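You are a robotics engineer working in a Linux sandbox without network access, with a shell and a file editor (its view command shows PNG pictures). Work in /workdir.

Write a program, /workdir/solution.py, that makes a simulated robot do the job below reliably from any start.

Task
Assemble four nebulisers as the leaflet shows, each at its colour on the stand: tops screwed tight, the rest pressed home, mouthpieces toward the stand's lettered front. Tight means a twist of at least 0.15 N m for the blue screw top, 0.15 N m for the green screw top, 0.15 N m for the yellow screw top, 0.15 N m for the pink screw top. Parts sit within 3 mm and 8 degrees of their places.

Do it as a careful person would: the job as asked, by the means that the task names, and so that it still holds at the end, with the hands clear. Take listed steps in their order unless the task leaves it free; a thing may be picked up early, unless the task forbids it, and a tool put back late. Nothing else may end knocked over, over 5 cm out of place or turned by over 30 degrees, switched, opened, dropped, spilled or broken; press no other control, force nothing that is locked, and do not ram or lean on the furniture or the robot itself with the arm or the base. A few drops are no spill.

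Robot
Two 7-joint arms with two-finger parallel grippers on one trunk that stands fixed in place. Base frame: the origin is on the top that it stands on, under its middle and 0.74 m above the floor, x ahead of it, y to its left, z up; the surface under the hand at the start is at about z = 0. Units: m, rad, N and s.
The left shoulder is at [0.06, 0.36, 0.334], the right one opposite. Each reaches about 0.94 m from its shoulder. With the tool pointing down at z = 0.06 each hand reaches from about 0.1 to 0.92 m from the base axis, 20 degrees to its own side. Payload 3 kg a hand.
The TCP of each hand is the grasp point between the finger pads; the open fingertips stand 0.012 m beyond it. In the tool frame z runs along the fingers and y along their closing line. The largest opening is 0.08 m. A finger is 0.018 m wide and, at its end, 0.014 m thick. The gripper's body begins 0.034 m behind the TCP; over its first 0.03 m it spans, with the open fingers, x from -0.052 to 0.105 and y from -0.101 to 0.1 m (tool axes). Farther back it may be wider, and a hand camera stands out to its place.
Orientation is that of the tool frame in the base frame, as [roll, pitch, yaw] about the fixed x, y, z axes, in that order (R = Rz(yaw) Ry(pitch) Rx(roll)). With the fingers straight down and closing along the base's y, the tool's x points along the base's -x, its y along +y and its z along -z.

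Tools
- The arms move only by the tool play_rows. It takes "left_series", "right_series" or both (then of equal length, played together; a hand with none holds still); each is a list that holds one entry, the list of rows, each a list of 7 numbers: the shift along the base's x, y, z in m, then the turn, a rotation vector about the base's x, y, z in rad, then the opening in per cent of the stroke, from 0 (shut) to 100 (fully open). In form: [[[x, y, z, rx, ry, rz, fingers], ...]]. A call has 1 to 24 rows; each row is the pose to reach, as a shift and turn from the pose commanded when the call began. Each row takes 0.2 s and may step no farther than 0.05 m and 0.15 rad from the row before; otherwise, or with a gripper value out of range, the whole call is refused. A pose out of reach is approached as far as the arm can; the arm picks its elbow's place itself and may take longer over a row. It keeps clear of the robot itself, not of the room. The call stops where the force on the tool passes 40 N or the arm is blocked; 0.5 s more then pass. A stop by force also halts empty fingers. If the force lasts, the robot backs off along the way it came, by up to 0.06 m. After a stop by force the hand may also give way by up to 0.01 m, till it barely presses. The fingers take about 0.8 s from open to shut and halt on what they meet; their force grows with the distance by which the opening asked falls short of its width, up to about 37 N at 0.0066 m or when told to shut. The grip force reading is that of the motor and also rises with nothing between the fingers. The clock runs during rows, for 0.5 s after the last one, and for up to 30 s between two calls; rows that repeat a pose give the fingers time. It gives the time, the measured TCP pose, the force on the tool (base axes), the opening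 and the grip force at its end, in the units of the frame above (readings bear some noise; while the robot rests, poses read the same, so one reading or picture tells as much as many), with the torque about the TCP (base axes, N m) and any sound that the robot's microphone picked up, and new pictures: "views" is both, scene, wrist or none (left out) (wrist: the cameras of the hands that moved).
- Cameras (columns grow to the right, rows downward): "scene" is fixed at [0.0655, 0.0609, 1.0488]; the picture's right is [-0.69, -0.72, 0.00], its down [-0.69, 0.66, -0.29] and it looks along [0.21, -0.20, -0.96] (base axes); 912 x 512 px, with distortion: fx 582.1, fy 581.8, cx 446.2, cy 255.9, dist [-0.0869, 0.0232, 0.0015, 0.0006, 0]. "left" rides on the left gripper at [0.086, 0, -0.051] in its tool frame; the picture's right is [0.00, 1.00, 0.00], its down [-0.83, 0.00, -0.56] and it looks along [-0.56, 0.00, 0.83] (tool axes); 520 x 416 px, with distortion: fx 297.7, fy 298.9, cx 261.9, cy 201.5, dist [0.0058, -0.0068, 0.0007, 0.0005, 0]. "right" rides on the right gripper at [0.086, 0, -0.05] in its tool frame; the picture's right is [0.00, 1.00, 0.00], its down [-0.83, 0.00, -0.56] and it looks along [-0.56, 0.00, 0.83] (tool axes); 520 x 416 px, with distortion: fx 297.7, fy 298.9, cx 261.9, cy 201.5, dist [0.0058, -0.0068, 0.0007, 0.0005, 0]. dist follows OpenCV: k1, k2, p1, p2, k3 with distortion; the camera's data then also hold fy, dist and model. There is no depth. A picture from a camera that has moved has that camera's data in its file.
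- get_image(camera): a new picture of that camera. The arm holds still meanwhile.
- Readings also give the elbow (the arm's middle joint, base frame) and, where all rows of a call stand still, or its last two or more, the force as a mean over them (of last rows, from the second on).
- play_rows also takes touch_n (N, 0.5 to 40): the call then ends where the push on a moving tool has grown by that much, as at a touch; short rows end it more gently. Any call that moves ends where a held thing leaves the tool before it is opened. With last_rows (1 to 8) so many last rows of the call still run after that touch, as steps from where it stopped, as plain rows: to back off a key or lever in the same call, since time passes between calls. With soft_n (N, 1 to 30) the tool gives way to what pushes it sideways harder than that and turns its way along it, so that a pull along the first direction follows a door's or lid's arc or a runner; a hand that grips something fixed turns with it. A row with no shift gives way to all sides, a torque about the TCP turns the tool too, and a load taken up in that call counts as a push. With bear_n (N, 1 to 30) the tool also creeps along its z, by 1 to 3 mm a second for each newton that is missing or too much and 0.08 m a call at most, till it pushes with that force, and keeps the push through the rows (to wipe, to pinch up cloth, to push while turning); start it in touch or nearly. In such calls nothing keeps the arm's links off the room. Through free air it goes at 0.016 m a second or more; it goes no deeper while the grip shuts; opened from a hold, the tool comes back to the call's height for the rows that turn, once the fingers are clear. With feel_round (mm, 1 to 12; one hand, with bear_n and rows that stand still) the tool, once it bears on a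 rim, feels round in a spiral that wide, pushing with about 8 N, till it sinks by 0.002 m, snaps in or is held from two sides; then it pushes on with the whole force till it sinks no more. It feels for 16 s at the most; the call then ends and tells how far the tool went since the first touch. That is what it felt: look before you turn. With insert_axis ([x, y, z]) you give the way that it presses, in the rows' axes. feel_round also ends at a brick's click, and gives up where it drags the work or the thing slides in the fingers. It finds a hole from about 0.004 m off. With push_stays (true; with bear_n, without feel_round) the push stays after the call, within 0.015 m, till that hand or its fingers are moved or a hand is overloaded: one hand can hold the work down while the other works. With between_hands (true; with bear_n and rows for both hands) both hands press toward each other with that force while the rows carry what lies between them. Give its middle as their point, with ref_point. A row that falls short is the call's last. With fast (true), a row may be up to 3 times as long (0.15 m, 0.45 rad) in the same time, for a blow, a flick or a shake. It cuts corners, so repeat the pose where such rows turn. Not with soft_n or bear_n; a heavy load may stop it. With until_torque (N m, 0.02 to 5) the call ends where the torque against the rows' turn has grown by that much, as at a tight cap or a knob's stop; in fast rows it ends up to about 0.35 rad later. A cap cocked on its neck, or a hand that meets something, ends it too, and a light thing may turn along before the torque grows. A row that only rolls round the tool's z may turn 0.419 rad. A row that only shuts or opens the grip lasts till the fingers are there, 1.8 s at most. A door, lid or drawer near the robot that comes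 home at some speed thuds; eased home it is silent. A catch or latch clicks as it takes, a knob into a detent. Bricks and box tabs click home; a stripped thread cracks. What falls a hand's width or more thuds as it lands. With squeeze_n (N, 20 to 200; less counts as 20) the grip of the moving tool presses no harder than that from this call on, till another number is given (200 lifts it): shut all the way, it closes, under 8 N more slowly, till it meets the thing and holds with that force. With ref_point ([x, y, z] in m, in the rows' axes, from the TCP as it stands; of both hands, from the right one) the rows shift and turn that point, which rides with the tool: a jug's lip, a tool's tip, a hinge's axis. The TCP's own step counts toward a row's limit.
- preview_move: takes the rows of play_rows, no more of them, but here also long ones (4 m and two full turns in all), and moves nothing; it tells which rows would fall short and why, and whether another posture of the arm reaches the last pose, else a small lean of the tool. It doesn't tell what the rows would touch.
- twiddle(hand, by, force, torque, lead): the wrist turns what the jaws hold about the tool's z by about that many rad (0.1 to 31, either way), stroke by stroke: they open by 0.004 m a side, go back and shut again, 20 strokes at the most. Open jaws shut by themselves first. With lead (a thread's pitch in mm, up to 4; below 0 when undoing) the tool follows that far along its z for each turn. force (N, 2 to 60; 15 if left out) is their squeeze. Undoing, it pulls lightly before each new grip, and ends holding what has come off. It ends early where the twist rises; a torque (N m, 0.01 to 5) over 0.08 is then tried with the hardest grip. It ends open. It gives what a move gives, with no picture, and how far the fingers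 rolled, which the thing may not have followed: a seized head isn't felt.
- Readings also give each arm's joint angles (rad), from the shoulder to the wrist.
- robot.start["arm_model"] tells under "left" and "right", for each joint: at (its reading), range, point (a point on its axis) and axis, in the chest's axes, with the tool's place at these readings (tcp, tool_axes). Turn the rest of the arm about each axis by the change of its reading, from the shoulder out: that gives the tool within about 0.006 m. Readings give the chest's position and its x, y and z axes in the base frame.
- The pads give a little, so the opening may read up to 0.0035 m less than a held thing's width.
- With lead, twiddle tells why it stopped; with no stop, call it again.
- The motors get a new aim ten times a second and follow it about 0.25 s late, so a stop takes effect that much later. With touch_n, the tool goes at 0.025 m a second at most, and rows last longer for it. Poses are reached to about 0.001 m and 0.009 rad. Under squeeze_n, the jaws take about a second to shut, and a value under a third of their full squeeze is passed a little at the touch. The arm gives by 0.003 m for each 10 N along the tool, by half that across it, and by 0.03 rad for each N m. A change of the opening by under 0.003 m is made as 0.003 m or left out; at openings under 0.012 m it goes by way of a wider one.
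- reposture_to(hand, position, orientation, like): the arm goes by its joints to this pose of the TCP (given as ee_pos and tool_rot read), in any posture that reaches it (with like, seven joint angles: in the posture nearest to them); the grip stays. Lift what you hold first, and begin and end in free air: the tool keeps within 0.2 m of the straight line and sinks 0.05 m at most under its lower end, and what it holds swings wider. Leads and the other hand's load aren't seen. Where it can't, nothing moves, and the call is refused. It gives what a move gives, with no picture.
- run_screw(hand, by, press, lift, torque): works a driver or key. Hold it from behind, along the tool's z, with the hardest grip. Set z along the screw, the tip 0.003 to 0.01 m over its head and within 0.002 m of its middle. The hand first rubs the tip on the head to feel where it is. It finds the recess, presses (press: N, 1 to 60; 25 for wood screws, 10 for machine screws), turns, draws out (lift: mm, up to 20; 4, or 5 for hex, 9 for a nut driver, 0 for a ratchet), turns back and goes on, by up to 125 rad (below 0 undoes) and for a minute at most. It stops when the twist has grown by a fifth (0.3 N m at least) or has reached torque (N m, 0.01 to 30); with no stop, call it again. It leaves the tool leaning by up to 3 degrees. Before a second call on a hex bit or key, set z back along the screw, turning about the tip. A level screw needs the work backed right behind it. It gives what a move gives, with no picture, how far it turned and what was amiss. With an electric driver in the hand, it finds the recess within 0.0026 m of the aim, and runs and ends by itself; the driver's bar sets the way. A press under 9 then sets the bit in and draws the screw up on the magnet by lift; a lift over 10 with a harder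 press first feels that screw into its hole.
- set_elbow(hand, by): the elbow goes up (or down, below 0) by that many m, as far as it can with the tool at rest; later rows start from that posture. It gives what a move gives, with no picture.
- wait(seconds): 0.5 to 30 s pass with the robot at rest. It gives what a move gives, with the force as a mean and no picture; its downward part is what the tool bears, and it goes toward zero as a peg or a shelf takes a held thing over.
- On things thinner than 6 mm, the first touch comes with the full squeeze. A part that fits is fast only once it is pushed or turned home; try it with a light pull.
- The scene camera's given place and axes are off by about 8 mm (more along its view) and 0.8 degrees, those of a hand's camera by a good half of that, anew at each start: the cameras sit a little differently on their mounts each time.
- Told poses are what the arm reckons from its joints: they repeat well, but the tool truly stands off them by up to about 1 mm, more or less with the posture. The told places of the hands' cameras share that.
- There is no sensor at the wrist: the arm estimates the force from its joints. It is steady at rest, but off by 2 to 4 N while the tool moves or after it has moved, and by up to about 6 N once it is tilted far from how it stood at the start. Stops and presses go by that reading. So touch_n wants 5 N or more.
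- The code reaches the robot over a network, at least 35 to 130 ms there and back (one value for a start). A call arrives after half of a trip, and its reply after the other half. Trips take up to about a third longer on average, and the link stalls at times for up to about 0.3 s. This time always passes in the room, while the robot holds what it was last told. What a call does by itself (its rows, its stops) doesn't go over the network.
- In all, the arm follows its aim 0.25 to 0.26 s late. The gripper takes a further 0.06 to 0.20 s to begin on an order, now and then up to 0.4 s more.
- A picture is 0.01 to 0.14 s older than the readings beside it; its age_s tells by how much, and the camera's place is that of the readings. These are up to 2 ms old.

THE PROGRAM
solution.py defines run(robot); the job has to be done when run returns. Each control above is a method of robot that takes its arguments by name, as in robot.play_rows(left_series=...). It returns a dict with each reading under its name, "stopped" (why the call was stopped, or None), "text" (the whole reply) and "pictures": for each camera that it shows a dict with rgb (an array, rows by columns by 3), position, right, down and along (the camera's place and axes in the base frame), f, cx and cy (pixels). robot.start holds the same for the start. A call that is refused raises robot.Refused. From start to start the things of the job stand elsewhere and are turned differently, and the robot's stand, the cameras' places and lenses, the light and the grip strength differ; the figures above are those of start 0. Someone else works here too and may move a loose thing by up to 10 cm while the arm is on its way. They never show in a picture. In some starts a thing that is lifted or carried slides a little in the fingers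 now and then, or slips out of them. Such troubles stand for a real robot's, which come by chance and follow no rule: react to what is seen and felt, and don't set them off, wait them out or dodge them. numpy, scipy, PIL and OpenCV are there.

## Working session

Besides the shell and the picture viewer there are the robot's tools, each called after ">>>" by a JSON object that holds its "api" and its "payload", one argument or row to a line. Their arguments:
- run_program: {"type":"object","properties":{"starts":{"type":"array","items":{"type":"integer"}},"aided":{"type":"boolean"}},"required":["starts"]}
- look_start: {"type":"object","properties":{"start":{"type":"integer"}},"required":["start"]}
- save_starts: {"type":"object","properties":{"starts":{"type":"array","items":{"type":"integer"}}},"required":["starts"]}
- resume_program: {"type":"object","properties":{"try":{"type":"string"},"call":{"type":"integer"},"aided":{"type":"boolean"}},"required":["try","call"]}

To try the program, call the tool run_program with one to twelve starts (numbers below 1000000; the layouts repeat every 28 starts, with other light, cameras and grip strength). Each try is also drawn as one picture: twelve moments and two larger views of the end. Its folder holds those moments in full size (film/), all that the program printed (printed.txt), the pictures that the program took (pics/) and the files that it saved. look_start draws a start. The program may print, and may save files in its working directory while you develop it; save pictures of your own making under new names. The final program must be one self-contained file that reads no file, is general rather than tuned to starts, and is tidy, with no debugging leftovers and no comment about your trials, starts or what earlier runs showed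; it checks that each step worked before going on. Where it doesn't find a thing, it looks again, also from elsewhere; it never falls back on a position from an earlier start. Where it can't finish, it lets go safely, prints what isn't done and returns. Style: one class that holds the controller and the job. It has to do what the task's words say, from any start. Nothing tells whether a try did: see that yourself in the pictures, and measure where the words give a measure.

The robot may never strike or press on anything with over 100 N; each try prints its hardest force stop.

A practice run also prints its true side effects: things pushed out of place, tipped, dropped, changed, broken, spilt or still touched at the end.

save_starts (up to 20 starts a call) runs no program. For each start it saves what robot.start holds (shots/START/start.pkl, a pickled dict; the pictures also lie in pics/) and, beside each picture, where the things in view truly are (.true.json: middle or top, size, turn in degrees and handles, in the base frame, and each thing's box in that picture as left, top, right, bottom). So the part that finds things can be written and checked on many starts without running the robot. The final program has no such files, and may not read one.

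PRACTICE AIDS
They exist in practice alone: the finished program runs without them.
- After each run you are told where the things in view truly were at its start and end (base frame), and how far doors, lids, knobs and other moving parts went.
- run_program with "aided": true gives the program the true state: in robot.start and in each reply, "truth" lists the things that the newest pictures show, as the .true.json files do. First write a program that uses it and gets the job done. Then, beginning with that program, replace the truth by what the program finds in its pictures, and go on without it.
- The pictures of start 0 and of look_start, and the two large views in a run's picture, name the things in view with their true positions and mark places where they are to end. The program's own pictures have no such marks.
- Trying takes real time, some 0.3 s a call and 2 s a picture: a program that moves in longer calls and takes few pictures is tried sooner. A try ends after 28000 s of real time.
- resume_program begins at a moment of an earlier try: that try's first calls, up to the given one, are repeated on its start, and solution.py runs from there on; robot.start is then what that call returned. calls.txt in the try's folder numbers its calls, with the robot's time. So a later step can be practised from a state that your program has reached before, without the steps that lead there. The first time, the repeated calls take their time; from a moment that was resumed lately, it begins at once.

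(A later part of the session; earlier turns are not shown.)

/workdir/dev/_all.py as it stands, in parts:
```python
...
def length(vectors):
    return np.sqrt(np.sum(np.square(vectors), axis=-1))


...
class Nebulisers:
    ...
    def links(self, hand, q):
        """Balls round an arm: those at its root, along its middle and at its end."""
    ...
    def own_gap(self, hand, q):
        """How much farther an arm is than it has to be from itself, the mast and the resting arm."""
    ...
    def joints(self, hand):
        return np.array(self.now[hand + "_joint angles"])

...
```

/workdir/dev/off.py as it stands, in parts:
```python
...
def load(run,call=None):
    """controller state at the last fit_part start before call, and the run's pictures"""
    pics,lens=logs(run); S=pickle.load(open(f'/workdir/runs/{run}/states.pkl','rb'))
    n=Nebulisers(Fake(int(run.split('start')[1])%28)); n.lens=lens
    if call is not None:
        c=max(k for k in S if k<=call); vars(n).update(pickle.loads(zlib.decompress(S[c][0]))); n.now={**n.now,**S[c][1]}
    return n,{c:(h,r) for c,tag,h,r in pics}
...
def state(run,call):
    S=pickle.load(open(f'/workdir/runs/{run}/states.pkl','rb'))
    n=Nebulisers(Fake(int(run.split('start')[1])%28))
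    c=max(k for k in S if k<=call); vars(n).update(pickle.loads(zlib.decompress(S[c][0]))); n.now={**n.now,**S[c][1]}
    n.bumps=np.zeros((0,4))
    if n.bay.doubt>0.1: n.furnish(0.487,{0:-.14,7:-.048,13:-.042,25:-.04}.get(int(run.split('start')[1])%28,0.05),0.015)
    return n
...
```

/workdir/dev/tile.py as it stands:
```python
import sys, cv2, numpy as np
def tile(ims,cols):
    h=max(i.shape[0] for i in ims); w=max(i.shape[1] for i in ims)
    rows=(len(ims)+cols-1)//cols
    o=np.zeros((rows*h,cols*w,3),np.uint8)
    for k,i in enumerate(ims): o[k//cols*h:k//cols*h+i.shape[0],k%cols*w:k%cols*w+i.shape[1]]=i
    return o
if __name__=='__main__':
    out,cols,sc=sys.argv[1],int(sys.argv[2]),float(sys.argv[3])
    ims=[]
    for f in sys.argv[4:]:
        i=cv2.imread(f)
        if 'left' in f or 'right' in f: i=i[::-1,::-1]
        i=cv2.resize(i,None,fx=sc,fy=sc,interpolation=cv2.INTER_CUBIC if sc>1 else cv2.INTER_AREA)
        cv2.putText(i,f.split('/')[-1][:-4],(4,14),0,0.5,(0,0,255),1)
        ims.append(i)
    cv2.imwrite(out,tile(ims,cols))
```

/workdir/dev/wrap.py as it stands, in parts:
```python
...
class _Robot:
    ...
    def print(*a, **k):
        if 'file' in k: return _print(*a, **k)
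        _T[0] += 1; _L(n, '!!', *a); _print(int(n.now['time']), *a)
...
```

```bash
cd /workdir && cat dev/wrap.py dev/off.py dev/drops.py dev/brief.sh build.sh
```

```text
# ---- DEV WRAPPER ----
import pickle as _pk, zlib as _z, base64 as _b, time as _tm, traceback as _tb
np.set_printoptions(precision=1, suppress=True, linewidth=220)
_F = open('trace.txt', 'w'); _S = {}; _H = []; _STOP = 99; _T = [0]; _MAXT = 12; _END = _tm.time() + 5400
def _L(n, *a):
    print('%4d %6.1f' % (n.robot.count, n.now['time']), *a, file=_F, flush=True)
class _Robot:
    def __init__(s, r): s.r = r; s.start = r.start; s.Refused = r.Refused; s.count = 0; s.pics = []; s.truth = {}; s.chunk = 0
    def flush(s): _pk.dump((s.pics, s.n.lens), open('log%02d.pkl' % s.chunk, 'wb')); s.pics = []; s.chunk += 1
    def __getattr__(s, name):
        def f(**k):
            try:
                out = getattr(s.r, name)(**k)
            except s.Refused as e:
                print('%4d' % s.count, '      REFUSED', name, k.get('hand'), np.round(k.get('position', 0), 3).tolist(), np.round(k.get('like', 0), 2).tolist(), 'from', np.round(s.n.joints(k.get('hand', 'left')), 2).tolist(), str(e)[:260], file=_F, flush=True)
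                raise
            s.count += 1
            if name == 'reposture_to' and abs(np.array(out[k['hand'] + '_joint angles']) - k['like']).max() > 0.35:
                print('%4d' % s.count, '      other posture', np.round(k['like'], 2).tolist(), np.round(out[k['hand'] + '_joint angles'], 2).tolist(), file=_F, flush=True)
            if name == 'get_image':
                s.pics.append((s.count, s.n.tag, k['camera'], {**{a: b for a, b in s.n.now.items() if a not in ('pictures', 'truth', 'text')}, **out}))
                s.truth = out.get('truth', [])
                if len(s.pics) == 40: s.flush()
            elif out.get('stopped') or out.get('heard') or name == 'twiddle' or 'bear_n' in k:
                h = k.get('hand') or [x for x in SIDE if x + '_series' in k][0] if name != 'wait' else s.n.hands()[0]
                print('%4d %6.1f' % (s.count, out['time']), '   >', name, h[0], [x for x in k if x not in ('hand', 'views', 'position', 'like', 'orientation', 'insert_axis') and 'series' not in x][:2], np.array(out[h + '_ee_pos']) * 1000, 'F', out[h + '_contact_force'], 'w', out[h + '_grip_width'], 'q7 %.2f' % out[h + '_joint angles'][6],
                      {x: str(out[x]).replace('the force on the tool changed by as much as was asked', 'touch')[:90].split('; the comm')[0] for x in out if out[x] and not any(x.startswith(y) for y in ('left', 'right', 'chest', 'text', 'pictures', 'truth', 'time', 'stops so', 'stopped ('))}, file=_F, flush=True)
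            return out
        return f
def _d(x):
    if isinstance(x, Record):
        if hasattr(x, 'take'): return 'way %s %s(%d) %s lean %.2f cost %.1f+%.1f take %s put %s lean %.2f tilt %.0f %s' % (x.part.colour, x.part.kind, np.degrees(tilt_of(x.part)), x.held.hand, x.held.lean, x.take.cost, x.put.cost, x.take.p * 1000, x.put.p * 1000, np.arccos(min(1, -x.put.R[2, 2])) * np.sign(x.put.R[2, 0]), np.degrees(np.arccos(np.clip((x.put.R @ x.held.R)[2, 2], -1, 1))), x.goals.func.__name__[:4])
        if hasattr(x, 'kind'): return '%s %s %s tilt %.1f yaw %.1f sc %.2f/%d' % (x.colour, x.kind, x.p * 1000, np.degrees(tilt_of(x)), np.degrees(np.arctan2(x.R[1, 0], x.R[0, 0])), getattr(x, 'score', 0), getattr(x, 'seen', 0))
        return '.'
    if isinstance(x, (list, tuple, partial)) : return '.'
    return str(x)
def _truth(n, r):
    return ['truth-est %s z %s yaw %s tilt %s' % ((q['centre'] - middle_of(r)) * 1000, q['foot_top_z'], q['yaw'], q['tilt']) for q in n.robot.truth if length(middle_of(r) - q['centre']) < 0.015]
def _wrap(name):
    g = getattr(Nebulisers, name)
    def f(n, *a, **k):
        if name == 'advance' or (name == 'prepare' and n.chores and any(tilt_of(p) > 0.3 or n.hemmed_in(p) for p in n.parts)):
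            _pk.dump(_S, open('states.pkl', 'wb'))
            if len(n.seated) >= _STOP or _T[0] > _MAXT or _tm.time() > _END: raise KeyboardInterrupt
            n.tag = ' '.join(a) or 'prepare'; _L(n, '==', n.tag)
            _S[n.robot.count] = _z.compress(_pk.dumps({k: v for k, v in vars(n).items() if k not in ('robot', 'now', '_last')})), {k: v for k, v in n.now.items() if k not in ('pictures', 'truth', 'text')}
        if name == 'take_stock': n.tag = 'stock'
        if name == 'grip' and n.tag == 'prepare': _L(n, '  ', _d(a[0]))
        t = _tm.process_time()
        try: r = g(n, *a, **k)
        except RuntimeError:
            if name in ('refit', 'judge'):
                _L(n, '  ', name, 'FAILED', _d(n._last), 'truth', [(q['name'], q['centre'], q['tilt']) for q in n.robot.truth if length(middle_of(n._last) - q['centre']) < 0.03])
            raise
        t = _tm.process_time() - t
        if name == 'fit': n._last = r; return r
        if name == 'take_stock':
            _L(n, 'stock cpu %.0f' % t, _d(n.stand), 'bay %.3f %.3f' % (n.bay.x, n.bay.y), 'missing', n.missing(), ' '.join('%s%s:%.2f%s' % (p.colour[0], p.kind[:3], p.score, '(%d)' % np.degrees(tilt_of(p)) if tilt_of(p) > 0.05 else '') for p in n.parts))
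        elif name == 'route':
            if r is None: _L(n, '   no route', a[0], np.round(n.joints(a[0]), 2).tolist(), np.round(a[1], 2).tolist())
        elif name == 'in_hand':
            v = a[0]; loc = lambda x: (x - v.p) @ v.R * 1000; c = n.carried()
            px = length(n.project(v, skin_of(c)[:, :3]) - n.project(v, skin_of(r)[:, :3])).max()
            tr = [(loc(np.array(q['centre'])), q['tilt']) for q in n.robot.truth if length(middle_of(c) - q['centre']) < 0.015]
            _L(n, '  in_hand px %.1f sc %.2f/%d' % (px, r.score, r.seen), 'mid', loc(middle_of(c)), '->', loc(middle_of(r)), 'tilt %.1f -> %.1f' % (np.degrees(tilt_of(c)), np.degrees(tilt_of(r))), 'truth', *tr[:1])
            _H.append((n.robot.count, Record(**vars(n.held)), tr))
        elif name == 'sight_stand': _L(n, ' ', name, r, _d(n.stand))
        elif name == 'insert': _L(n, ' ', name, r, 'proud %.1f' % (1000 * n.proud(a[0])))
        elif name == 'press': _L(n, ' ', name, r, 'proud %.1f' % (1000 * n.proud(n.held.kind)))
        elif name == 'grip': _L(n, ' ', name, r, _d(n.held) if r else '', 'w %.4f' % n.width(a[0].held.hand))
        elif name == 'find_parts':
            if r: _L(n, '  doubts', [np.round(x * 1000).astype(int).tolist() for x in r], [_d(p) for p in n.parts if tilt_of(p) > 0.05 or p.score < 0.66])
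        elif name == 'refit': _L(n, '  refit off %.1f' % (1000 * r), _d(moved(n._last, a[1].p, a[1].R)), *_truth(n, a[1]))
        elif name == 'judge': _L(n, '  judge', _d(n._last), 'off', (n._last.p - n.place_of(*a[:2]).p) * 1000, *_truth(n, n._last))
        elif name not in ('advance', 'prepare'): _L(n, ' ', name, _d(r), 'cpu %.0f' % t if t > 3 else '')
        return r
    setattr(Nebulisers, name, f)
for _m in ('fit', 'route', 'advance', 'take_stock', 'best_way', 'refit', 'in_hand', 'grip', 'sight_stand', 'insert', 'press', 'resists', 'tighten', 'judge', 'find_parts', 'regain_stand', 'put_aside', 'set_down', 'prepare'):
    if hasattr(Nebulisers, _m): _wrap(_m)
_print = print
def run(robot):
    global print
    r = _Robot(robot); n = Nebulisers(r); r.n = n; n.tag = ''
    def print(*a, **k):
        if 'file' in k: return _print(*a, **k)
        _T[0] += 1; _L(n, '!!', *a); _print(int(n.now['time']), *a)
    try:
        _setup(n); vars(n).setdefault('chores', 8)
        n.work()
    except KeyboardInterrupt:
        pass
    except Exception:
        _L(n, _tb.format_exc()); _print(_tb.format_exc()[-600:])
    finally:
        r.flush(); _pk.dump(_S, open('states.pkl', 'wb')); _pk.dump(_H, open('held.pkl', 'wb'))
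def _setup(n): pass
"""offline harness"""
import pickle, sys, glob, time, os
sys.path.insert(0,'/workdir/dev')
from tile import tile
def source():
    parts=sorted(glob.glob('/workdir/src/*.py'))
    s=''
    for f in parts:
        if os.path.basename(f).startswith('20_') and not os.path.exists('/workdir/src/10_init.py'):
            s+='''
class Nebulisers:
    def __init__(self, robot):
        self.robot, self.now, self.sounds, self.held = robot, robot.start, "", None
        self.limits = {h: np.array(robot.start["arm_model"][h]["range"]).T for h in SIDE}
        self.opening = {h: STROKE for h in SIDE}
        self.rest = {h: np.array([-0.9, -0.35, 0, 2.5, 0, 1.0, -0.8]) for h in SIDE}
        self.casts = {h: [np.ones(3)] for h in SIDE}
        self.lens = {h: np.zeros(10) for h in SIDE}
        self.parts=[]; self.stand=None; self.fixtures=np.zeros((0,4))
'''
        s+=open(f).read()
    return s
open('/workdir/dev/_all.py','w').write(source())
exec(compile(source(),'/workdir/dev/_all.py','exec'))
np.set_printoptions(precision=2,suppress=True,linewidth=200)
class Fake:
    def __init__(s,start=1): s.start=pickle.load(open(f'/workdir/shots/{start}/start.pkl','rb'))
    def get_image(s,camera): return s.r
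def mkview(n,hand,r):
    n.robot.r=r; n.now={**n.now,**r}; v=n.look(hand); v.rgb=r['pictures'][hand]['rgb']; return v
def draw(n,v,things,crop=None,sc=3,half=40,others=()):
    im=cv2.resize(np.ascontiguousarray(v.rgb[:,:,::-1]),None,fx=sc,fy=sc,interpolation=cv2.INTER_CUBIC)
    for t in things:
        _,sp,_,_=n.outline(v,t,n.covers(v,t,others))
        for u in (sp+.5)*sc-.5: cv2.circle(im,(int(round(u[0])),int(round(u[1]))),0 if sc<3 else 1,(0,0,255) if t.colour!='pink' else (0,255,255),-1)
    if crop is not None:
        c=n.project(v,crop)*sc
        im=cv2.getRectSubPix(im,(2*half*sc,2*half*sc),(float(round(c[0]))+.5,float(round(c[1]))+.5))
    return np.ascontiguousarray(im[::-1,::-1])
import zlib
def logs(run):
    L=[pickle.load(open(f,'rb')) for f in sorted(glob.glob(f'/workdir/runs/{run}/log*.pkl'))]
    return [p for l in L for p in l[0]],L[-1][1]
def load(run,call=None):
    """controller state at the last fit_part start before call, and the run's pictures"""
    pics,lens=logs(run); S=pickle.load(open(f'/workdir/runs/{run}/states.pkl','rb'))
    n=Nebulisers(Fake(int(run.split('start')[1])%28)); n.lens=lens
    if call is not None:
        c=max(k for k in S if k<=call); vars(n).update(pickle.loads(zlib.decompress(S[c][0]))); n.now={**n.now,**S[c][1]}
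    return n,{c:(h,r) for c,tag,h,r in pics}
def view(n,P,c): return mkview(n,*P[c])
def show(ims,out,cols=3):
    ims=list(ims)
    while len(ims)%cols: ims.append(ims[0]*0)
    cv2.imwrite('/workdir/dev/'+out,np.vstack([np.hstack(ims[i:i+cols]) for i in range(0,len(ims),cols)]))
def D(x): return '%s %s %s tilt %.1f yaw %.1f sc %.2f/%d' % (x.colour, x.kind, x.p * 1000, np.degrees(tilt_of(x)), np.degrees(np.arctan2(x.R[1, 0], x.R[0, 0])), getattr(x, 'score', 0), getattr(x, 'seen', 0))
def state(run,call):
    S=pickle.load(open(f'/workdir/runs/{run}/states.pkl','rb'))
    n=Nebulisers(Fake(int(run.split('start')[1])%28))
    c=max(k for k in S if k<=call); vars(n).update(pickle.loads(zlib.decompress(S[c][0]))); n.now={**n.now,**S[c][1]}
    n.bumps=np.zeros((0,4))
    if n.bay.doubt>0.1: n.furnish(0.487,{0:-.14,7:-.048,13:-.042,25:-.04}.get(int(run.split('start')[1])%28,0.05),0.015)
    return n
def topview(n,marks=(),sc=900):
    im=np.full((int(.72*sc),int(1.5*sc),3),255,np.uint8)
    px=lambda p:(int((0.7-p[1])*sc),int((0.68-p[0])*sc))
    for g in GRID[n.level]: cv2.circle(im,px(g),1,(200,255,200),-1)
    for b in n.room(): cv2.circle(im,px(b),max(1,int(b[3]*sc)),(int(min(255,b[2]*1500)),0,0),1)
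    for s in SHOULDER.values(): cv2.circle(im,px(s),int(.075*sc),(0,0,0),2)
    for m in marks: cv2.circle(im,px(m),5,(0,0,255),-1)
    return im
import json
from PIL import Image
def rawviews(run,lo,hi,n):
    out={}
    for f in sorted(glob.glob(f'/workdir/runs/{run}/pics/*.png')):
        c,h=os.path.basename(f)[:-4].split('_'); c=int(c)
        if h!='scene' and lo<=c<=hi:
            j=json.load(open(f[:-3]+'json')); j['rgb']=np.array(Image.open(f).convert('RGB'))
            A=np.stack([j[a] for a in('right','down','along')],1); u,_,vt=np.linalg.svd(A); A=u@vt
            C=np.array([[0,1,0],[-.83,0,-.56],[-.56,0,.83]]).T; u,_,vt=np.linalg.svd(C); C=u@vt
            R=A@C.T; p=np.array(j['position'])-R@CAMERA_AT
            out[c]=mkview(n,h,{'pictures':{h:j},h+'_ee_pos':p,h+'_tool_rot':Rotation.from_matrix(R).as_euler('xyz'),h+'_grip_width':0.08})
    return out
def rawstate(run,seated):
    """controller calibrated from a run's raw pictures, and all its views"""
    n=Nebulisers(Fake(int(run.split('start')[1])%28))
    V=rawviews(run,1,9999,n); first=[V[c] for c in sorted(V)][:22]
    n.stand=n.find_stand(first[:10]); n.find_leaflet(first[:10])
    for h in SIDE:
        vs=[v for v in first if v.hand==h]
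        for reach in (0.014,0.002):
            s=n.fit(vs,n.stand,[0.01,0.01,0.0003,0,0,0.05],reach,rounds=8,shake=SHAKE,lens=True); n.stand=moved(s,np.append(s.p[:2],SLAB_TOP),s.R)
    n.seated=STEPS[:seated]
    return n,V
_MAXT = 30
_set_on = Nebulisers.set_on
def _setup(n):
    rng = n._rng = np.random.default_rng(int(abs(n.pose('left')[0].sum()) * 1e4) + int(np.asarray(n.robot.start['pictures']['left']['rgb']).sum()) % 1000)
    mode = rng.choice(['A', 'A', 'B', 'C'])
    if mode == 'A':
        n._plan = {s: 1 for s in STEPS[:8]}
        for i in rng.choice(4, 1): n._plan.pop(STEPS[i])
    else:
        order = ['blue', 'yellow', 'green', 'pink'] if mode == 'B' else ['pink', 'green', 'blue', 'yellow']
        STEPS.sort(key=lambda s: order.index(s[1]))
        n._plan = {s: 1 + (s[0] in ('mouthpiece', 'mask')) for s in STEPS if s[0] not in ('cup', 'cone')}
    _L(n, 'plan', mode)
def set_on(n, kind, colour):
    hand = n.held.hand; rng = n._rng
    if n._plan.get((kind, colour)) and not n.held.fallen:
        n._plan[kind, colour] -= 1
        p, R = n.pose(hand); room = n.room()
        for i in range(40):
            at, axes = p + np.append(rng.normal(0, 0.02, 2), rng.uniform(-0.02, 0.02)), R @ turn('y', rng.choice([-1, 1]) * rng.uniform(0.55, 1.0))
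            if n.hand_gap(at, axes, 0.08, room) > 0.012 and np.isfinite(n.chain(hand, [(p, R), (at, axes)], room)[0]):
                n.move(hand, at, axes); break
        _L(n, 'DROP', _d(n.carried()))
        held, n.held = n.held, None
        n.fingers(hand, STROKE); n.call('wait', seconds=1); n.fingers(hand, 0); n.held = held
        raise RuntimeError('a part slipped out of the fingers')
    return _set_on(n, kind, colour)
Nebulisers.set_on = set_on
#!/bin/bash
# usage: brief.sh RUN FROM TO
awk -v a=$2 -v b=$3 '$1>=a && $1<=b' /workdir/runs/$1/trace.txt | grep -v "sight_stand\|set_down None\|other posture\|prepare True\|prepare False\|twiddle" | sed -E 's/stock cpu ([0-9]+) None stand.*missing (\[[^]]*\]).*( [a-z]{4}:[0-9.]+\([0-9]+\))?/stock cpu \1 missing \2/; s/ +/ /g; s/\{.stopped.: .stopped in row [0-9]+ \([a-z]+ hand\): ([a-z ]+).*/\1/' | cut -c1-${4:-200}
#!/bin/bash
# usage: build.sh [dev [extra.py]]
cd /workdir
cat src/*.py > solution.py
if [ "$1" = dev ]; then cat dev/wrap.py $2 >> solution.py; fi
python -m py_compile solution.py && wc -l solution.py
```

```bash
cd /workdir && for s in 29 35 37; do echo "=== $s"; grep -n "best_way\|DROP\|!!\|grip\|way " runs/035_start$s/trace.txt | cut -d: -f2- | sed -E 's/ +/ /g' | cut -c1-170 | tail -n 34; done
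```

```text
=== 29
 533 881.2 grip True pink cup [ 0.3 0. 30.5] tilt 179.9 yaw 30.0 sc 0.94/335 w 0.0351
 535 884.5 DROP pink cup [ 267.1 -272.3 86.8] tilt 42.5 yaw -8.0 sc 0.94/335
 538 888.8 !! pink cup: a part slipped out of the fingers
 587 961.7 best_way way pink cup(88) right lean 0.90 cost 5.7+3.0 take [ 296. -369.4 30.8] put [398.7 -41.6 29.4] lean -0.47 tilt 10 tabl cpu 5
 589 REFUSED reposture_to right [0.296, -0.369, 0.101] [0.86, -1.02, -1.77, 2.92, 2.36, -0.15, -0.94] from [1.14, -0.98, -1.54, 2.73, 2.33, -0.16, -0.52] it found no way 
 594 REFUSED reposture_to right [0.296, -0.369, 0.101] [0.86, -1.02, -1.77, 2.92, 2.36, -0.15, -0.94] from [1.14, -0.97, -1.52, 2.74, 2.26, -0.16, -0.43] it found no way 
 599 REFUSED reposture_to right [0.296, -0.369, 0.101] [0.86, -1.02, -1.77, 2.92, 2.36, -0.15, -0.94] from [1.14, -0.97, -1.55, 2.72, 2.37, -0.17, -0.57] it found no way 
 610 1004.2 grip False w 0.0479
 610 1004.2 best_way way pink cup(95) right lean 0.90 cost 8.3+4.9 take [ 297. -369.1 31.7] put [399.8 -40.8 31. ] lean -0.45 tilt 18 tabl cpu 7
 611 REFUSED reposture_to right [0.297, -0.369, 0.102] [0.87, -1.01, -1.79, 2.91, 2.41, -0.14, -1.0] from [0.89, -1.02, -1.83, 2.89, 2.49, -0.15, -1.12] it found no way t
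 620 1018.9 grip False w 0.0479
 620 1018.9 best_way way pink cup(95) right lean -0.25 cost 5.3+9.8 take [ 296.9 -369.1 34.8] put [ 186. -126.2 33.8] lean 0.97 tilt 26 tabl cpu 16
 634 1055.5 grip False w 0.0479
 634 1055.5 best_way way pink cup(91) right lean 0.90 cost 12.2+3.2 take [ 296.4 -369. 33. ] put [398.7 -41.7 29.1] lean -0.51 tilt 10 tabl cpu 18
 637 1076.0 !! pink cup: the arm was stopped on its way
 700 1187.1 best_way None cpu 4
 700 1187.1 !! pink cup: the part is out of reach
 760 1309.3 best_way None cpu 3
 760 1309.3 !! pink cup: the part is out of reach
 820 1431.2 best_way None cpu 4
 820 1431.2 !! pink cup: the part is out of reach
 946 1688.1 best_way None cpu 3
 946 1688.1 !! pink cup: the part is out of reach
1007 1817.1 best_way None cpu 3
1007 1817.1 !! pink cup: the part is out of reach
1059 1918.9 best_way None cpu 3
1059 1918.9 !! pink cup: the part is out of reach
1133 2051.5 best_way None cpu 3
1133 2051.5 !! pink cup: the part is out of reach
1186 2163.3 best_way None cpu 3
1186 2163.3 !! pink cup: the part is out of reach
1305 2396.5 best_way None 
1305 2396.5 !! pink cup: the part is out of reach
1306 2416.5 !! not done: pink cup, blue cone, green cone, yellow cone, pink cone, blue top, green top, yellow top, pink top, blue valve, green valve, yellow valve, pink v
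=== 35
1080 1782.7 best_way None 
1080 1782.7 !! yellow cone: the part is out of reach
1148 1896.3 best_way None 
1148 1896.3 !! yellow cone: the part is out of reach
1217 2032.9 best_way None 
1217 2032.9 !! yellow cone: the part is out of reach
1298 2183.7 best_way None 
1298 2183.7 !! yellow cone: the part is out of reach
1357 2299.3 best_way None 
1357 2299.3 !! yellow cone: the part is out of reach
1429 2434.0 best_way way white cone(94) right lean -0.25 cost 1.8+8.4 take [155.3 107.1 23.8] put [ 304.6 -543. 31.4] lean 1.04 tilt 21 tabl cpu 26
1441 2477.9 grip True white cone [-22.8 0. 15.5] tilt 99.3 yaw 12.0 sc 0.87/330 w 0.0119
1452 2496.9 best_way way white cone(0) right lean 0.00 cost 1.8+2.0 take [ 303.3 -544.7 40. ] put [277. -87.5 79.1] lean -0.00 tilt 0 seat 
1466 2514.4 grip True white cone [ 0.6 0. 38.4] tilt 179.9 yaw 15.3 sc 0.87/330 w 0.0125
1482 2537.1 best_way None 
1482 2537.1 !! pink cone: the part is out of reach
1633 2803.3 best_way None 
1633 2803.3 !! pink cone: the part is out of reach
1693 2924.7 best_way None 
1693 2924.7 !! pink cone: the part is out of reach
1752 3028.7 best_way None 
1752 3028.7 !! pink cone: the part is out of reach
1820 3152.9 best_way None 
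1820 3152.9 !! pink cone: the part is out of reach
1932 3369.3 best_way None 
1932 3369.3 !! pink cone: the part is out of reach
1994 3485.4 best_way None 
1994 3485.4 !! pink cone: the part is out of reach
2062 3602.1 best_way None 
2062 3602.1 !! pink cone: the part is out of reach
2121 3711.1 best_way None 
2121 3711.1 !! pink cone: the part is out of reach
2192 3834.7 best_way None 
2192 3834.7 !! pink cone: the part is out of reach
=== 37
2478 REFUSED reposture_to right [0.244, -0.32, 0.097] [0.89, 0.27, -0.1, 2.75, 2.57, -0.53, -3.35] from [0.81, 0.16, -0.02, 2.71, 2.07, -0.25, -2.8] it found no way there
2479 REFUSED reposture_to right [0.244, -0.32, 0.097] [0.89, 0.27, -0.1, 2.75, 2.57, -0.53, -3.35] from [0.78, 0.21, 0.02, 2.74, 2.27, -0.4, -3.02] it found no way there;
2484 REFUSED reposture_to right [0.244, -0.32, 0.097] [0.89, 0.27, -0.1, 2.75, 2.57, -0.53, -3.35] from [0.8, 0.16, -0.01, 2.71, 2.07, -0.25, -2.8] it found no way there;
2485 REFUSED reposture_to right [0.244, -0.32, 0.097] [0.89, 0.27, -0.1, 2.75, 2.57, -0.53, -3.35] from [0.78, 0.21, 0.02, 2.74, 2.28, -0.4, -3.03] it found no way there;
2489 3602.1 grip False w 0.0329
2489 3602.1 best_way way white cone(97) right lean -0.45 cost 55.8+2.1 take [ 244.2 -319.8 26.8] put [ 336.5 -313.8 23.5] lean -0.42 tilt 96 tabl 
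2490 REFUSED reposture_to right [0.244, -0.32, 0.097] [0.91, 0.27, -0.12, 2.75, 2.58, -0.53, -0.21] from [0.68, 0.26, 0.13, 2.76, 2.47, -0.55, -3.23] it found no way ther
2491 REFUSED reposture_to right [0.244, -0.32, 0.097] [0.91, 0.27, -0.12, 2.75, 2.58, -0.53, -0.21] from [0.76, 0.26, 0.04, 2.76, 2.51, -0.54, -1.71] it found no way ther
2492 REFUSED reposture_to right [0.244, -0.32, 0.097] [0.91, 0.27, -0.12, 2.75, 2.58, -0.53, -0.21] from [0.89, 0.27, -0.1, 2.75, 2.57, -0.53, -0.98] it found no way ther
2497 REFUSED reposture_to right [0.244, -0.32, 0.097] [0.91, 0.27, -0.12, 2.75, 2.58, -0.53, -0.21] from [0.69, 0.26, 0.11, 2.76, 2.49, -0.55, -1.68] it found no way ther
2498 REFUSED reposture_to right [0.244, -0.32, 0.097] [0.91, 0.27, -0.12, 2.75, 2.58, -0.53, -0.21] from [0.82, 0.26, -0.02, 2.75, 2.54, -0.53, -0.95] it found no way the
2503 REFUSED reposture_to right [0.244, -0.32, 0.097] [0.91, 0.27, -0.12, 2.75, 2.58, -0.53, -0.21] from [0.68, 0.26, 0.12, 2.76, 2.48, -0.55, -1.68] it found no way ther
2504 REFUSED reposture_to right [0.244, -0.32, 0.097] [0.91, 0.27, -0.12, 2.75, 2.58, -0.53, -0.21] from [0.81, 0.27, -0.02, 2.75, 2.54, -0.54, -0.95] it found no way the
2509 REFUSED reposture_to right [0.244, -0.32, 0.097] [0.91, 0.27, -0.12, 2.75, 2.58, -0.53, -0.21] from [0.7, 0.26, 0.1, 2.76, 2.49, -0.54, -1.7] it found no way there; 
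2510 REFUSED reposture_to right [0.244, -0.32, 0.097] [0.91, 0.27, -0.12, 2.75, 2.58, -0.53, -0.21] from [0.83, 0.27, -0.04, 2.75, 2.55, -0.53, -0.96] it found no way the
2515 REFUSED reposture_to right [0.244, -0.32, 0.097] [0.91, 0.27, -0.12, 2.75, 2.58, -0.53, -0.21] from [0.7, 0.26, 0.09, 2.76, 2.49, -0.55, -1.69] it found no way there
2516 REFUSED reposture_to right [0.244, -0.32, 0.097] [0.91, 0.27, -0.12, 2.75, 2.58, -0.53, -0.21] from [0.84, 0.27, -0.04, 2.76, 2.54, -0.53, -0.96] it found no way the
2521 REFUSED reposture_to right [0.244, -0.32, 0.097] [0.91, 0.27, -0.12, 2.75, 2.58, -0.53, -0.21] from [0.72, 0.27, 0.08, 2.76, 2.5, -0.55, -1.7] it found no way there;
2522 REFUSED reposture_to right [0.244, -0.32, 0.097] [0.91, 0.27, -0.12, 2.75, 2.58, -0.53, -0.21] from [0.85, 0.27, -0.06, 2.74, 2.56, -0.54, -0.98] it found no way the
2526 3648.1 grip False w 0.0329
2526 3648.1 best_way way white cone(97) right lean -0.45 cost 58.4+2.1 take [ 244.2 -319.8 26.8] put [ 336.5 -313.8 23.5] lean -0.42 tilt 96 tabl 
2527 REFUSED reposture_to right [0.244, -0.32, 0.097] [0.91, 0.27, -0.12, 2.75, 2.58, -0.53, -0.21] from [0.87, 0.27, -0.08, 2.75, 2.56, -0.53, -0.86] it found no way the
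2532 REFUSED reposture_to right [0.244, -0.32, 0.097] [0.91, 0.27, -0.12, 2.75, 2.58, -0.53, -0.21] from [0.74, 0.27, 0.07, 2.76, 2.5, -0.55, -1.7] it found no way there;
2533 REFUSED reposture_to right [0.244, -0.32, 0.097] [0.91, 0.27, -0.12, 2.75, 2.58, -0.53, -0.21] from [0.87, 0.27, -0.07, 2.75, 2.56, -0.53, -0.96] it found no way the
2538 REFUSED reposture_to right [0.244, -0.32, 0.097] [0.91, 0.27, -0.12, 2.75, 2.58, -0.53, -0.21] from [0.74, 0.26, 0.06, 2.76, 2.5, -0.54, -1.7] it found no way there;
2539 REFUSED reposture_to right [0.244, -0.32, 0.097] [0.91, 0.27, -0.12, 2.75, 2.58, -0.53, -0.21] from [0.87, 0.27, -0.08, 2.75, 2.56, -0.53, -0.98] it found no way the
2544 REFUSED reposture_to right [0.244, -0.32, 0.097] [0.91, 0.27, -0.12, 2.75, 2.58, -0.53, -0.21] from [0.75, 0.27, 0.05, 2.75, 2.51, -0.55, -1.71] it found no way ther
2545 REFUSED reposture_to right [0.244, -0.32, 0.097] [0.91, 0.27, -0.12, 2.75, 2.58, -0.53, -0.21] from [0.88, 0.28, -0.08, 2.74, 2.56, -0.53, -0.98] it found no way the
2550 REFUSED reposture_to right [0.244, -0.32, 0.097] [0.91, 0.27, -0.12, 2.75, 2.58, -0.53, -0.21] from [0.76, 0.27, 0.04, 2.76, 2.51, -0.54, -1.7] it found no way there
2551 REFUSED reposture_to right [0.244, -0.32, 0.097] [0.91, 0.27, -0.12, 2.75, 2.58, -0.53, -0.21] from [0.88, 0.27, -0.09, 2.74, 2.57, -0.53, -1.0] it found no way ther
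2556 REFUSED reposture_to right [0.244, -0.32, 0.097] [0.91, 0.27, -0.12, 2.75, 2.58, -0.53, -0.21] from [0.7, 0.27, 0.11, 2.76, 2.48, -0.55, -1.68] it found no way there
2557 REFUSED reposture_to right [0.244, -0.32, 0.097] [0.91, 0.27, -0.12, 2.75, 2.58, -0.53, -0.21] from [0.82, 0.27, -0.02, 2.75, 2.54, -0.54, -0.95] it found no way the
2561 3689.4 grip False w 0.0329
2561 3689.4 !! not done: yellow cone, pink cone, blue top, green top, yellow top, pink top, blue valve, green valve, yellow valve, pink valve, blue mouthpiece, green mout
```

```bash
cd /workdir && dev/brief.sh 035_start29 535 645 260; sed -n 587,640p runs/035_start29/calls.txt | cut -c1-160
```

```text
 535 884.5 DROP pink cup [ 267.1 -272.3 86.8] tilt 42.5 yaw -8.0 sc 0.94/335
 538 888.8 !! pink cup: a part slipped out of the fingers
 577 935.1 doubts [[299, -365, 21]] ['pink cup [ 314.1 -351.7 21. ] tilt 89.5 yaw -177.9 sc 0.92/299']
 587 961.7 doubts [[300, -366, 21]] ['pink cup [ 314.3 -352.3 20.8] tilt 88.8 yaw 160.6 sc 0.94/463']
 587 961.7 stock cpu 27 missing []
 587 961.7 == cup pink
 587 961.7 best_way way pink cup(88) right lean 0.90 cost 5.7+3.0 take [ 296. -369.4 30.8] put [398.7 -41.6 29.4] lean -0.47 tilt 10 tabl cpu 5
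 589 REFUSED reposture_to right [0.296, -0.369, 0.101] [0.86, -1.02, -1.77, 2.92, 2.36, -0.15, -0.94] from [1.14, -0.98, -1.54, 2.73, 2.33, -0.16, -0.52] it found no way there; nothing moved
 594 REFUSED reposture_to right [0.296, -0.369, 0.101] [0.86, -1.02, -1.77, 2.92, 2.36, -0.15, -0.94] from [1.14, -0.97, -1.52, 2.74, 2.26, -0.16, -0.43] it found no way there; nothing moved
 599 REFUSED reposture_to right [0.296, -0.369, 0.101] [0.86, -1.02, -1.77, 2.92, 2.36, -0.15, -0.94] from [1.14, -0.97, -1.55, 2.72, 2.37, -0.17, -0.57] it found no way there; nothing moved
 606 1000.9 refit off 3.9 pink cup [ 315.4 -352.2 24.5] tilt 95.4 yaw 66.9 sc 0.93/120
 610 1004.2 grip False w 0.0479
 610 1004.2 == cup pink
 610 1004.2 best_way way pink cup(95) right lean 0.90 cost 8.3+4.9 take [ 297. -369.1 31.7] put [399.8 -40.8 31. ] lean -0.45 tilt 18 tabl cpu 7
 611 REFUSED reposture_to right [0.297, -0.369, 0.102] [0.87, -1.01, -1.79, 2.91, 2.41, -0.14, -1.0] from [0.89, -1.02, -1.83, 2.89, 2.49, -0.15, -1.12] it found no way there; nothing moved
 616 1015.7 refit off 0.9 pink cup [ 315.3 -352.4 25.4] tilt 95.7 yaw 67.5 sc 0.92/120
 620 1018.9 grip False w 0.0479
 620 1018.9 == cup pink
 620 1018.9 best_way way pink cup(95) right lean -0.25 cost 5.3+9.8 take [ 296.9 -369.1 34.8] put [ 186. -126.2 33.8] lean 0.97 tilt 26 tabl cpu 16
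 630 1052.2 refit off 1.9 pink cup [ 314.7 -352. 23.9] tilt 91.0 yaw 111.7 sc 0.96/120
 634 1055.5 grip False w 0.0479
 634 1055.5 == cup pink
 634 1055.5 best_way way pink cup(91) right lean 0.90 cost 12.2+3.2 take [ 296.4 -369. 33. ] put [398.7 -41.7 29.1] lean -0.51 tilt 10 tabl cpu 18
 636 1075.1 > reposture_to r [] [ 298. -374.7 97.7] F [0.5, -1.1, -1.0] w 0.0479 q7 0.50 {'stopped': "stopped (right hand): the arm was blocked (arm near the robot's body)"}
 637 1076.0 !! pink cup: the arm was stopped on its way
587 961.8 s get_image
588 982.0 s play_rows
589 984.1 s reposture_to
590 985.5 s play_rows
591 986.3 s play_rows
592 987.2 s play_rows
593 987.9 s play_rows
594 989.2 s reposture_to
595 990.6 s play_rows
596 991.4 s play_rows
597 992.1 s play_rows
598 992.9 s play_rows
599 994.4 s reposture_to
600 995.8 s play_rows
601 997.4 s play_rows
602 998.5 s wait
603 999.6 s play_rows
604 999.7 s get_image
605 1000.9 s play_rows
606 1001.0 s get_image
607 1001.9 s play_rows
608 1002.6 s play_rows
609 1003.4 s play_rows
610 1004.2 s play_rows
611 1012.1 s play_rows
612 1013.2 s wait
613 1014.4 s play_rows
614 1014.5 s get_image
615 1015.7 s play_rows
616 1015.8 s get_image
617 1016.6 s play_rows
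618 1017.4 s play_rows
619 1018.2 s play_rows
620 1018.9 s play_rows
621 1035.3 s play_rows
622 1040.9 s reposture_to
623 1043.8 s reposture_to
624 1047.5 s reposture_to
625 1048.5 s wait
626 1049.5 s play_rows
627 1049.6 s get_image
628 1050.8 s play_rows
629 1050.9 s get_image
630 1052.2 s play_rows
631 1053.2 s play_rows
632 1053.9 s play_rows
633 1054.7 s play_rows
634 1055.5 s play_rows
635 1073.9 s play_rows
636 1075.1 s reposture_to
637 1076.0 s reposture_to
638 1078.1 s play_rows
639 1079.4 s play_rows
640 1082.2 s reposture_to
```

```bash
cd /workdir && cat > /tmp/a.py <<'E'
exec(open('/workdir/dev/off.py').read())
run='035_start29'
S=pickle.load(open(f'/workdir/runs/{run}/states.pkl','rb'))
for c in (610,620,634):
    n=state(run,c); now=S[c][1]
    print(c,{k:v for k,v in now.items() if not k.startswith(('left','chest'))})
    q=n.joints('right'); root,middle,end,gr=n.links('right',q)
    far=np.concatenate([end,gr]); apart=length(far[:,None,:3]-root[None,:,:3])-far[:,3:]-root[None,:,3]
    print('own',n.own_gap('right',q)*1000,np.unravel_index(apart.argmin(),apart.shape),apart.min()*1000, n.limits['right'])
E
python /tmp/a.py; grep -h "blocked" runs/03[0-5]*/trace.txt | sed -E 's/.*(blocked[^"]*).*/\1/' | sort | uniq -c; grep -c "grip False" runs/033*/trace.txt
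```

```text
610 {'stopped': None, 'time': 1004.2, 'right_ee_pos': [0.2965, -0.3694, 0.0991], 'right_tool_rot': [3.14, -0.899, 0.754], 'right_contact_force': [0.5, -1.1, -1.0], 'right_torque': [0.17, -0.27, 0.01], 'right_grip_width': 0.0479, 'right_finger_force': 0.1, 'right_joint angles': [0.887, -1.016, -1.834, 2.89, 2.489, -0.147, -1.115], 'right_elbow': [-0.055, -0.6269, 0.4821], 'right hand out of reach, approached as far as the arm can': "row 1 (row 1: the arm would meet the robot's body; short by 0.018 m and 0.0 rad)", "right joints allow a turn about the tool's z of": [2.269, -0.524]}
own 11.774949929664269 (np.int64(4), np.int64(5)) 36.774949929664274 [[-2.86 -1.73 -2.86  0.1  -2.86 -0.58 -3.65]
 [ 2.86  1.73  2.86  3.04  2.86  3.12  2.08]]
620 {'stopped': None, 'time': 1018.9, 'right_ee_pos': [0.2961, -0.3697, 0.0991], 'right_tool_rot': [3.139, -0.899, 0.756], 'right_contact_force': [0.2, -1.5, -0.8], 'right_torque': [0.12, 0.06, 0.13], 'right_grip_width': 0.0479, 'right_finger_force': 0.1, 'right_joint angles': [0.881, -1.018, -1.827, 2.894, 2.471, -0.148, -1.094], 'right_elbow': [-0.056, -0.6269, 0.4819], 'right hand out of reach, approached as far as the arm can': "row 1 (row 1: the arm would meet the robot's body; short by 0.017 m and 0.0 rad)", "right joints allow a turn about the tool's z of": [0.524, 0.0]}
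own 11.676900503488518 (np.int64(4), np.int64(5)) 36.67690050348852 [[-2.86 -1.73 -2.86  0.1  -2.86 -0.58 -3.65]
 [ 2.86  1.73  2.86  3.04  2.86  3.12  2.08]]
634 {'stopped': None, 'time': 1055.5, 'right_ee_pos': [0.2966, -0.3692, 0.0986], 'right_tool_rot': [-3.14, 0.251, -2.4], 'right_contact_force': [1.2, 0.0, 0.0], 'right_torque': [-0.15, -0.01, -0.09], 'right_grip_width': 0.0479, 'right_finger_force': 0.1, 'right_joint angles': [-1.292, -0.002, 0.661, 3.014, -1.866, -0.258, 0.511], 'right_elbow': [0.1271, -0.4079, 0.6499], 'right hand out of reach, approached as far as the arm can': 'row 1 (row 1: joint 4 at its end (1 is at the shoulder); short by 0.017 m and 0.0 rad)', "right joints allow a turn about the tool's z of": [0.0, -4.189]}
own 5.741906120561483 (np.int64(1), np.int64(7)) 30.741906120561485 [[-2.86 -1.73 -2.86  0.1  -2.86 -0.58 -3.65]
 [ 2.86  1.73  2.86  3.04  2.86  3.12  2.08]]
      2 blocked (arm near the robot's body)
      1 blocked'}
runs/033_start28/trace.txt:0
runs/033_start29/trace.txt:0
runs/033_start34/trace.txt:1
runs/033_start35/trace.txt:1
runs/033_start36/trace.txt:0
runs/033_start38/trace.txt:8
runs/033_start39/trace.txt:0
runs/033_start40/trace.txt:0
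runs/033_start41/trace.txt:1
runs/033_start42/trace.txt:1
runs/033_start49/trace.txt:16
runs/033_start50/trace.txt:0
```

```bash
cd /workdir && for s in 38 49; do echo == $s; grep -B4 "grip False" runs/033_start$s/trace.txt | sed -E 's/ +/ /g' | cut -c1-200 | head -50; done
```

```text
== 38
 395 591.3 judge white cone [282.9 92. 39.8] tilt 0.3 yaw -89.2 sc 0.63/97 off [-0.1 0.3 -0.9] truth-est [ 0. -0.9 0.2] z [0.04, 0.078] yaw -145.0 tilt 0
 395 591.3 == cone yellow
 395 591.3 way way right lean -0.35 cost 12.9+3.0 take [ 178. -316.6 41. ] put [284.1 16.7 79.7] 
 407 612.6 refit off 3.8 white cone [ 176.8 -317.4 -0.5] tilt 0.0 yaw -0.0 sc 0.76/100 truth-est [1.2 0.4 0.5] z [0.0, 0.038] yaw -8.0 tilt 0
 411 615.8 grip False w 0.0253
--
 480 other posture [1.37, 0.0, -2.32, 2.15, 0.0, 1.0, -1.42] [-0.87, 0.0, -0.08, 2.15, -0.0, 1.0, -1.41]
 481 other posture [1.37, 0.0, -2.32, 2.15, 0.0, 1.0, -1.42] [-0.87, 0.0, -0.08, 2.15, -0.0, 1.0, -1.41]
 482 other posture [1.37, 0.0, -2.32, 2.15, 0.0, 1.0, -1.42] [-0.87, 0.0, -0.08, 2.15, -0.0, 1.0, -1.41]
 483 other posture [1.37, 0.0, -2.32, 2.15, 0.0, 1.0, -1.42] [-0.87, 0.0, -0.08, 2.15, -0.0, 1.0, -1.41]
 483 747.1 grip False w 0.0246
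--
 487 other posture [1.33, 0.0, -2.28, 2.15, 0.0, 1.0, -1.0] [-0.86, 0.0, -0.09, 2.15, 0.0, 1.0, -1.0]
 488 other posture [1.33, 0.0, -2.28, 2.15, 0.0, 1.0, -1.0] [-0.86, 0.0, -0.09, 2.15, 0.0, 1.0, -1.0]
 489 other posture [1.33, 0.0, -2.28, 2.15, 0.0, 1.0, -1.0] [-0.86, 0.0, -0.09, 2.15, 0.0, 1.0, -1.0]
 490 other posture [1.33, 0.0, -2.28, 2.15, 0.0, 1.0, -1.0] [-0.86, 0.0, -0.09, 2.15, 0.0, 1.0, -1.0]
 490 777.7 grip False w 0.0246
 490 777.7 == cone pink
 490 777.7 way way left lean 0.00 cost 2.0+1.8 take [306.7 540.3 40.4] put [285.6 -60.5 79. ] 
 491 780.2 no route left [-0.86, 0.0, -0.09, 2.15, 0.0, 1.0, -1.0] [1.33, 1.03, -1.58, 2.89, 1.41, 1.05, -0.21]
 491 780.2 grip False w 0.0246
 491 780.2 == cone pink
 491 780.2 way way left lean 0.00 cost 2.0+1.4 take [306.7 540.3 40.4] put [285.6 -60.5 79. ] 
 492 782.1 no route left [-0.86, 0.0, -0.09, 2.15, 0.0, 1.0, -1.0] [1.37, 0.64, -1.68, 2.92, 1.18, 0.69, -2.2]
 492 782.1 grip False w 0.0246
 492 782.1 == cone pink
 492 782.1 way way left lean 0.00 cost 2.1+1.4 take [306.7 540.3 40.4] put [285.6 -60.5 79. ] 
 493 784.1 no route left [-0.86, 0.0, -0.09, 2.15, 0.0, 1.0, -1.0] [1.37, 0.63, -1.68, 2.92, 1.18, 0.69, -2.98]
 493 784.1 grip False w 0.0246
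 493 784.1 == cone pink
 493 784.1 way way left lean 0.00 cost 2.2+1.4 take [306.7 540.3 40.4] put [285.6 -60.5 79. ] 
 494 786.1 no route left [-0.86, 0.0, -0.09, 2.15, 0.0, 1.0, -1.0] [1.38, 0.61, -1.69, 2.92, 1.16, 0.67, 0.69]
 494 786.1 grip False w 0.0246
 494 786.1 == cone pink
 494 786.1 way way left lean 0.00 cost 2.2+1.4 take [306.7 540.3 40.4] put [285.6 -60.5 79. ] 
 495 788.1 no route left [-0.86, 0.0, -0.09, 2.15, 0.0, 1.0, -1.0] [1.38, 0.61, -1.69, 2.92, 1.17, 0.67, 1.47]
 495 788.1 grip False w 0.0246
== 49
 426 620.6 judge white cone [275.7 8. 38.8] tilt 3.0 yaw -109.8 sc 0.62/93 off [ 0. -0. -1.] truth-est [ 0.2 -1. 1.2] z [0.04, 0.078] yaw -35.0 tilt 0
 426 620.6 == cone pink
 426 620.6 way way left lean -0.50 cost 11.2+2.8 take [ 188.7 -366.1 41. ] put [250.3 -62.5 78.8] 
 439 642.9 refit off 3.1 white cone [ 188. -367.7 0.4] tilt 0.0 yaw 0.0 sc 0.80/106 truth-est [ 1. 0.7 -0.4] z [0.0, 0.038] yaw 60.0 tilt 0
 443 646.1 grip False w 0.0252
--
 448 REFUSED reposture_to right [0.188, -0.368, 0.108] [-0.5, 0.17, 0.79, 2.85, 2.75, -0.55, 0.15] from [-0.74, -0.88, 1.01, 2.93, 0.88, 1.0, -0.81] it found no way there; nothing moved
 449 REFUSED reposture_to right [0.188, -0.368, 0.108] [-0.5, 0.17, 0.79, 2.85, 2.75, -0.55, 0.15] from [-0.6, -0.34, 0.87, 2.89, 1.82, 0.21, -0.34] it found no way there; nothing moved
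 450 REFUSED reposture_to right [0.188, -0.368, 0.108] [-0.5, 0.17, 0.79, 2.85, 2.75, -0.55, 0.15] from [-0.58, -0.09, 0.88, 2.88, 2.25, -0.16, -0.04] it found no way there; nothing moved
 463 673.8 refit off 1.3 white cone [ 187.1 -367.3 -0.6] tilt 0.0 yaw 0.0 sc 0.79/101 truth-est [1.9 0.3 0.6] z [0.0, 0.038] yaw 60.0 tilt 0
 467 676.8 grip False w 0.0252
 467 676.8 == cone pink
 467 676.8 way way right lean -0.35 cost 12.0+3.6 take [ 187.1 -367.3 37.4] put [250.3 -62.5 78.8] 
 474 685.4 refit off 1.3 white cone [ 187.4 -366.1 -0.3] tilt 0.0 yaw 0.0 sc 0.70/103 truth-est [ 1.6 -0.9 0.3] z [0.0, 0.038] yaw 60.0 tilt 0
 478 688.4 grip False w 0.0252
--
 481 REFUSED reposture_to right [0.187, -0.366, 0.108] [-0.59, 0.2, 0.9, 2.86, 2.71, -0.55, 0.21] from [-0.69, 0.21, 0.92, 2.84, 2.64, -0.58, 0.19] it found no way there; nothing moved
 486 REFUSED reposture_to right [0.187, -0.366, 0.108] [-0.59, 0.2, 0.9, 2.86, 2.71, -0.55, 0.21] from [-0.57, -0.33, 0.84, 2.89, 1.81, 0.2, -0.34] it found no way there; nothing moved
 487 REFUSED reposture_to right [0.187, -0.366, 0.108] [-0.59, 0.2, 0.9, 2.86, 2.71, -0.55, 0.21] from [-0.61, -0.06, 0.9, 2.87, 2.26, -0.18, -0.07] it found no way there; nothing moved
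 493 706.6 refit off 1.8 white cone [ 186.8 -367.5 -1.3] tilt 0.0 yaw -0.0 sc 0.76/99 truth-est [2.2 0.5 1.3] z [0.0, 0.038] yaw 60.0 tilt 0
 497 709.8 grip False w 0.0252
 497 709.8 == cone pink
 497 709.8 way way right lean -0.35 cost 15.1+3.6 take [ 186.8 -367.5 36.7] put [250.3 -62.5 78.8] 
 498 REFUSED reposture_to right [0.197, -0.38, 0.108] [-0.68, 0.22, 0.92, 2.84, 2.64, -0.57, 0.2] from [-0.5, 0.24, 0.82, 2.86, 2.65, -0.52, 0.3] it found no way there; nothing moved
 508 721.6 refit off 1.8 white cone [ 187.3 -365.9 -0.5] tilt 0.0 yaw -0.0 sc 0.67/104 truth-est [ 1.7 -1.1 0.5] z [0.0, 0.038] yaw 60.0 tilt 0
 512 724.7 grip False w 0.0252
--
 513 REFUSED reposture_to right [0.197, -0.38, 0.108] [-0.68, 0.22, 0.92, 2.84, 2.64, -0.57, 0.2] from [-1.32, 0.39, 1.21, 2.84, 2.7, -0.52, 0.88] it found no way there; nothing moved
 514 REFUSED reposture_to right [0.197, -0.38, 0.108] [-0.68, 0.22, 0.92, 2.84, 2.64, -0.57, 0.2] from [-1.01, 0.31, 1.08, 2.85, 2.66, -0.55, 0.56] it found no way there; nothing moved
 515 REFUSED reposture_to right [0.187, -0.366, 0.107] [-0.59, 0.2, 0.89, 2.86, 2.71, -0.55, 0.21] from [-0.68, 0.21, 0.92, 2.84, 2.65, -0.56, 0.19] it found no way there; nothing moved
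 521 735.1 refit off 1.4 white cone [ 187.5 -367.3 -0.5] tilt 0.0 yaw -0.0 sc 0.76/100 truth-est [1.5 0.3 0.5] z [0.0, 0.038] yaw 60.0 tilt 0
 525 738.3 grip False w 0.0252
 525 738.3 == cone pink
 525 738.3 way way right lean -0.35 cost 17.9+3.6 take [ 187.5 -367.3 37.5] put [250.3 -62.5 78.8] 
 526 REFUSED reposture_to right [0.192, -0.373, 0.102] [-0.56, 0.21, 0.83, 2.85, 2.67, -0.54, 0.22] from [-0.46, 0.24, 0.78, 2.85, 2.66, -0.52, 0.28] it found no way there; nothing moved
 533 748.3 refit off 1.3 white cone [ 187.4 -366.1 -0.4] tilt 0.0 yaw -0.0 sc 0.72/102 truth-est [ 1.6 -0.9 0.4] z [0.0, 0.038] yaw 60.0 tilt 0
 537 751.3 grip False w 0.0252
--
 550 REFUSED reposture_to right [0.192, -0.373, 0.102] [-0.79, 0.29, 1.09, 2.87, 2.54, -0.58, 0.38] from [-1.28, 0.38, 1.18, 2.84, 2.72, -0.52, 0.85] it found no way there; nothing moved
 551 REFUSED reposture_to right [0.187, -0.366, 0.108] [-0.59, 0.2, 0.89, 2.86, 2.71, -0.55, 0.21] from [-0.76, 0.28, 1.05, 2.86, 2.56, -0.58, 0.35] it found no way there; nothing moved
 556 REFUSED reposture_to right [0.187, -0.366, 0.108] [-0.59, 0.2, 0.89, 2.86, 2.71, -0.55, 0.21] from [-0.95, 0.29, 1.02, 2.84, 2.7, -0.54, 0.53] it found no way there; nothing moved
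 563 778.7 refit off 1.6 white cone [ 187.9 -367.3 0.4] tilt 0.0 yaw -0.0 sc 0.80/102 truth-est [ 1.1 0.3 -0.4] z [0.0, 0.038] yaw 60.0 tilt 0
 567 781.9 grip False w 0.0252
 567 781.9 == cone pink
 567 781.9 way way right lean -0.35 cost 20.8+3.6 take [ 187.9 -367.3 38.4] put [250.3 -62.5 78.8] 
 575 791.5 refit off 1.5 white cone [ 187.4 -366.2 -0.5] tilt 0.0 yaw -0.0 sc 0.68/102 truth-est [ 1.6 -0.8 0.5] z [0.0, 0.038] yaw 60.0 tilt 0
 579 794.6 grip False w 0.0252
 579 794.6 == cone pink
 579 794.6 way way right lean -0.35 cost 23.3+3.5 take [ 187.4 -366.2 37.5] put [250.3 -62.5 78.8] 
 581 REFUSED reposture_to right [0.187, -0.366, 0.107] [-0.59, 0.2, 0.89, 2.86, 2.71, -0.55, 0.21] from [-0.94, 0.29, 1.02, 2.84, 2.7, -0.54, 0.52] it found no way there; nothing moved
```

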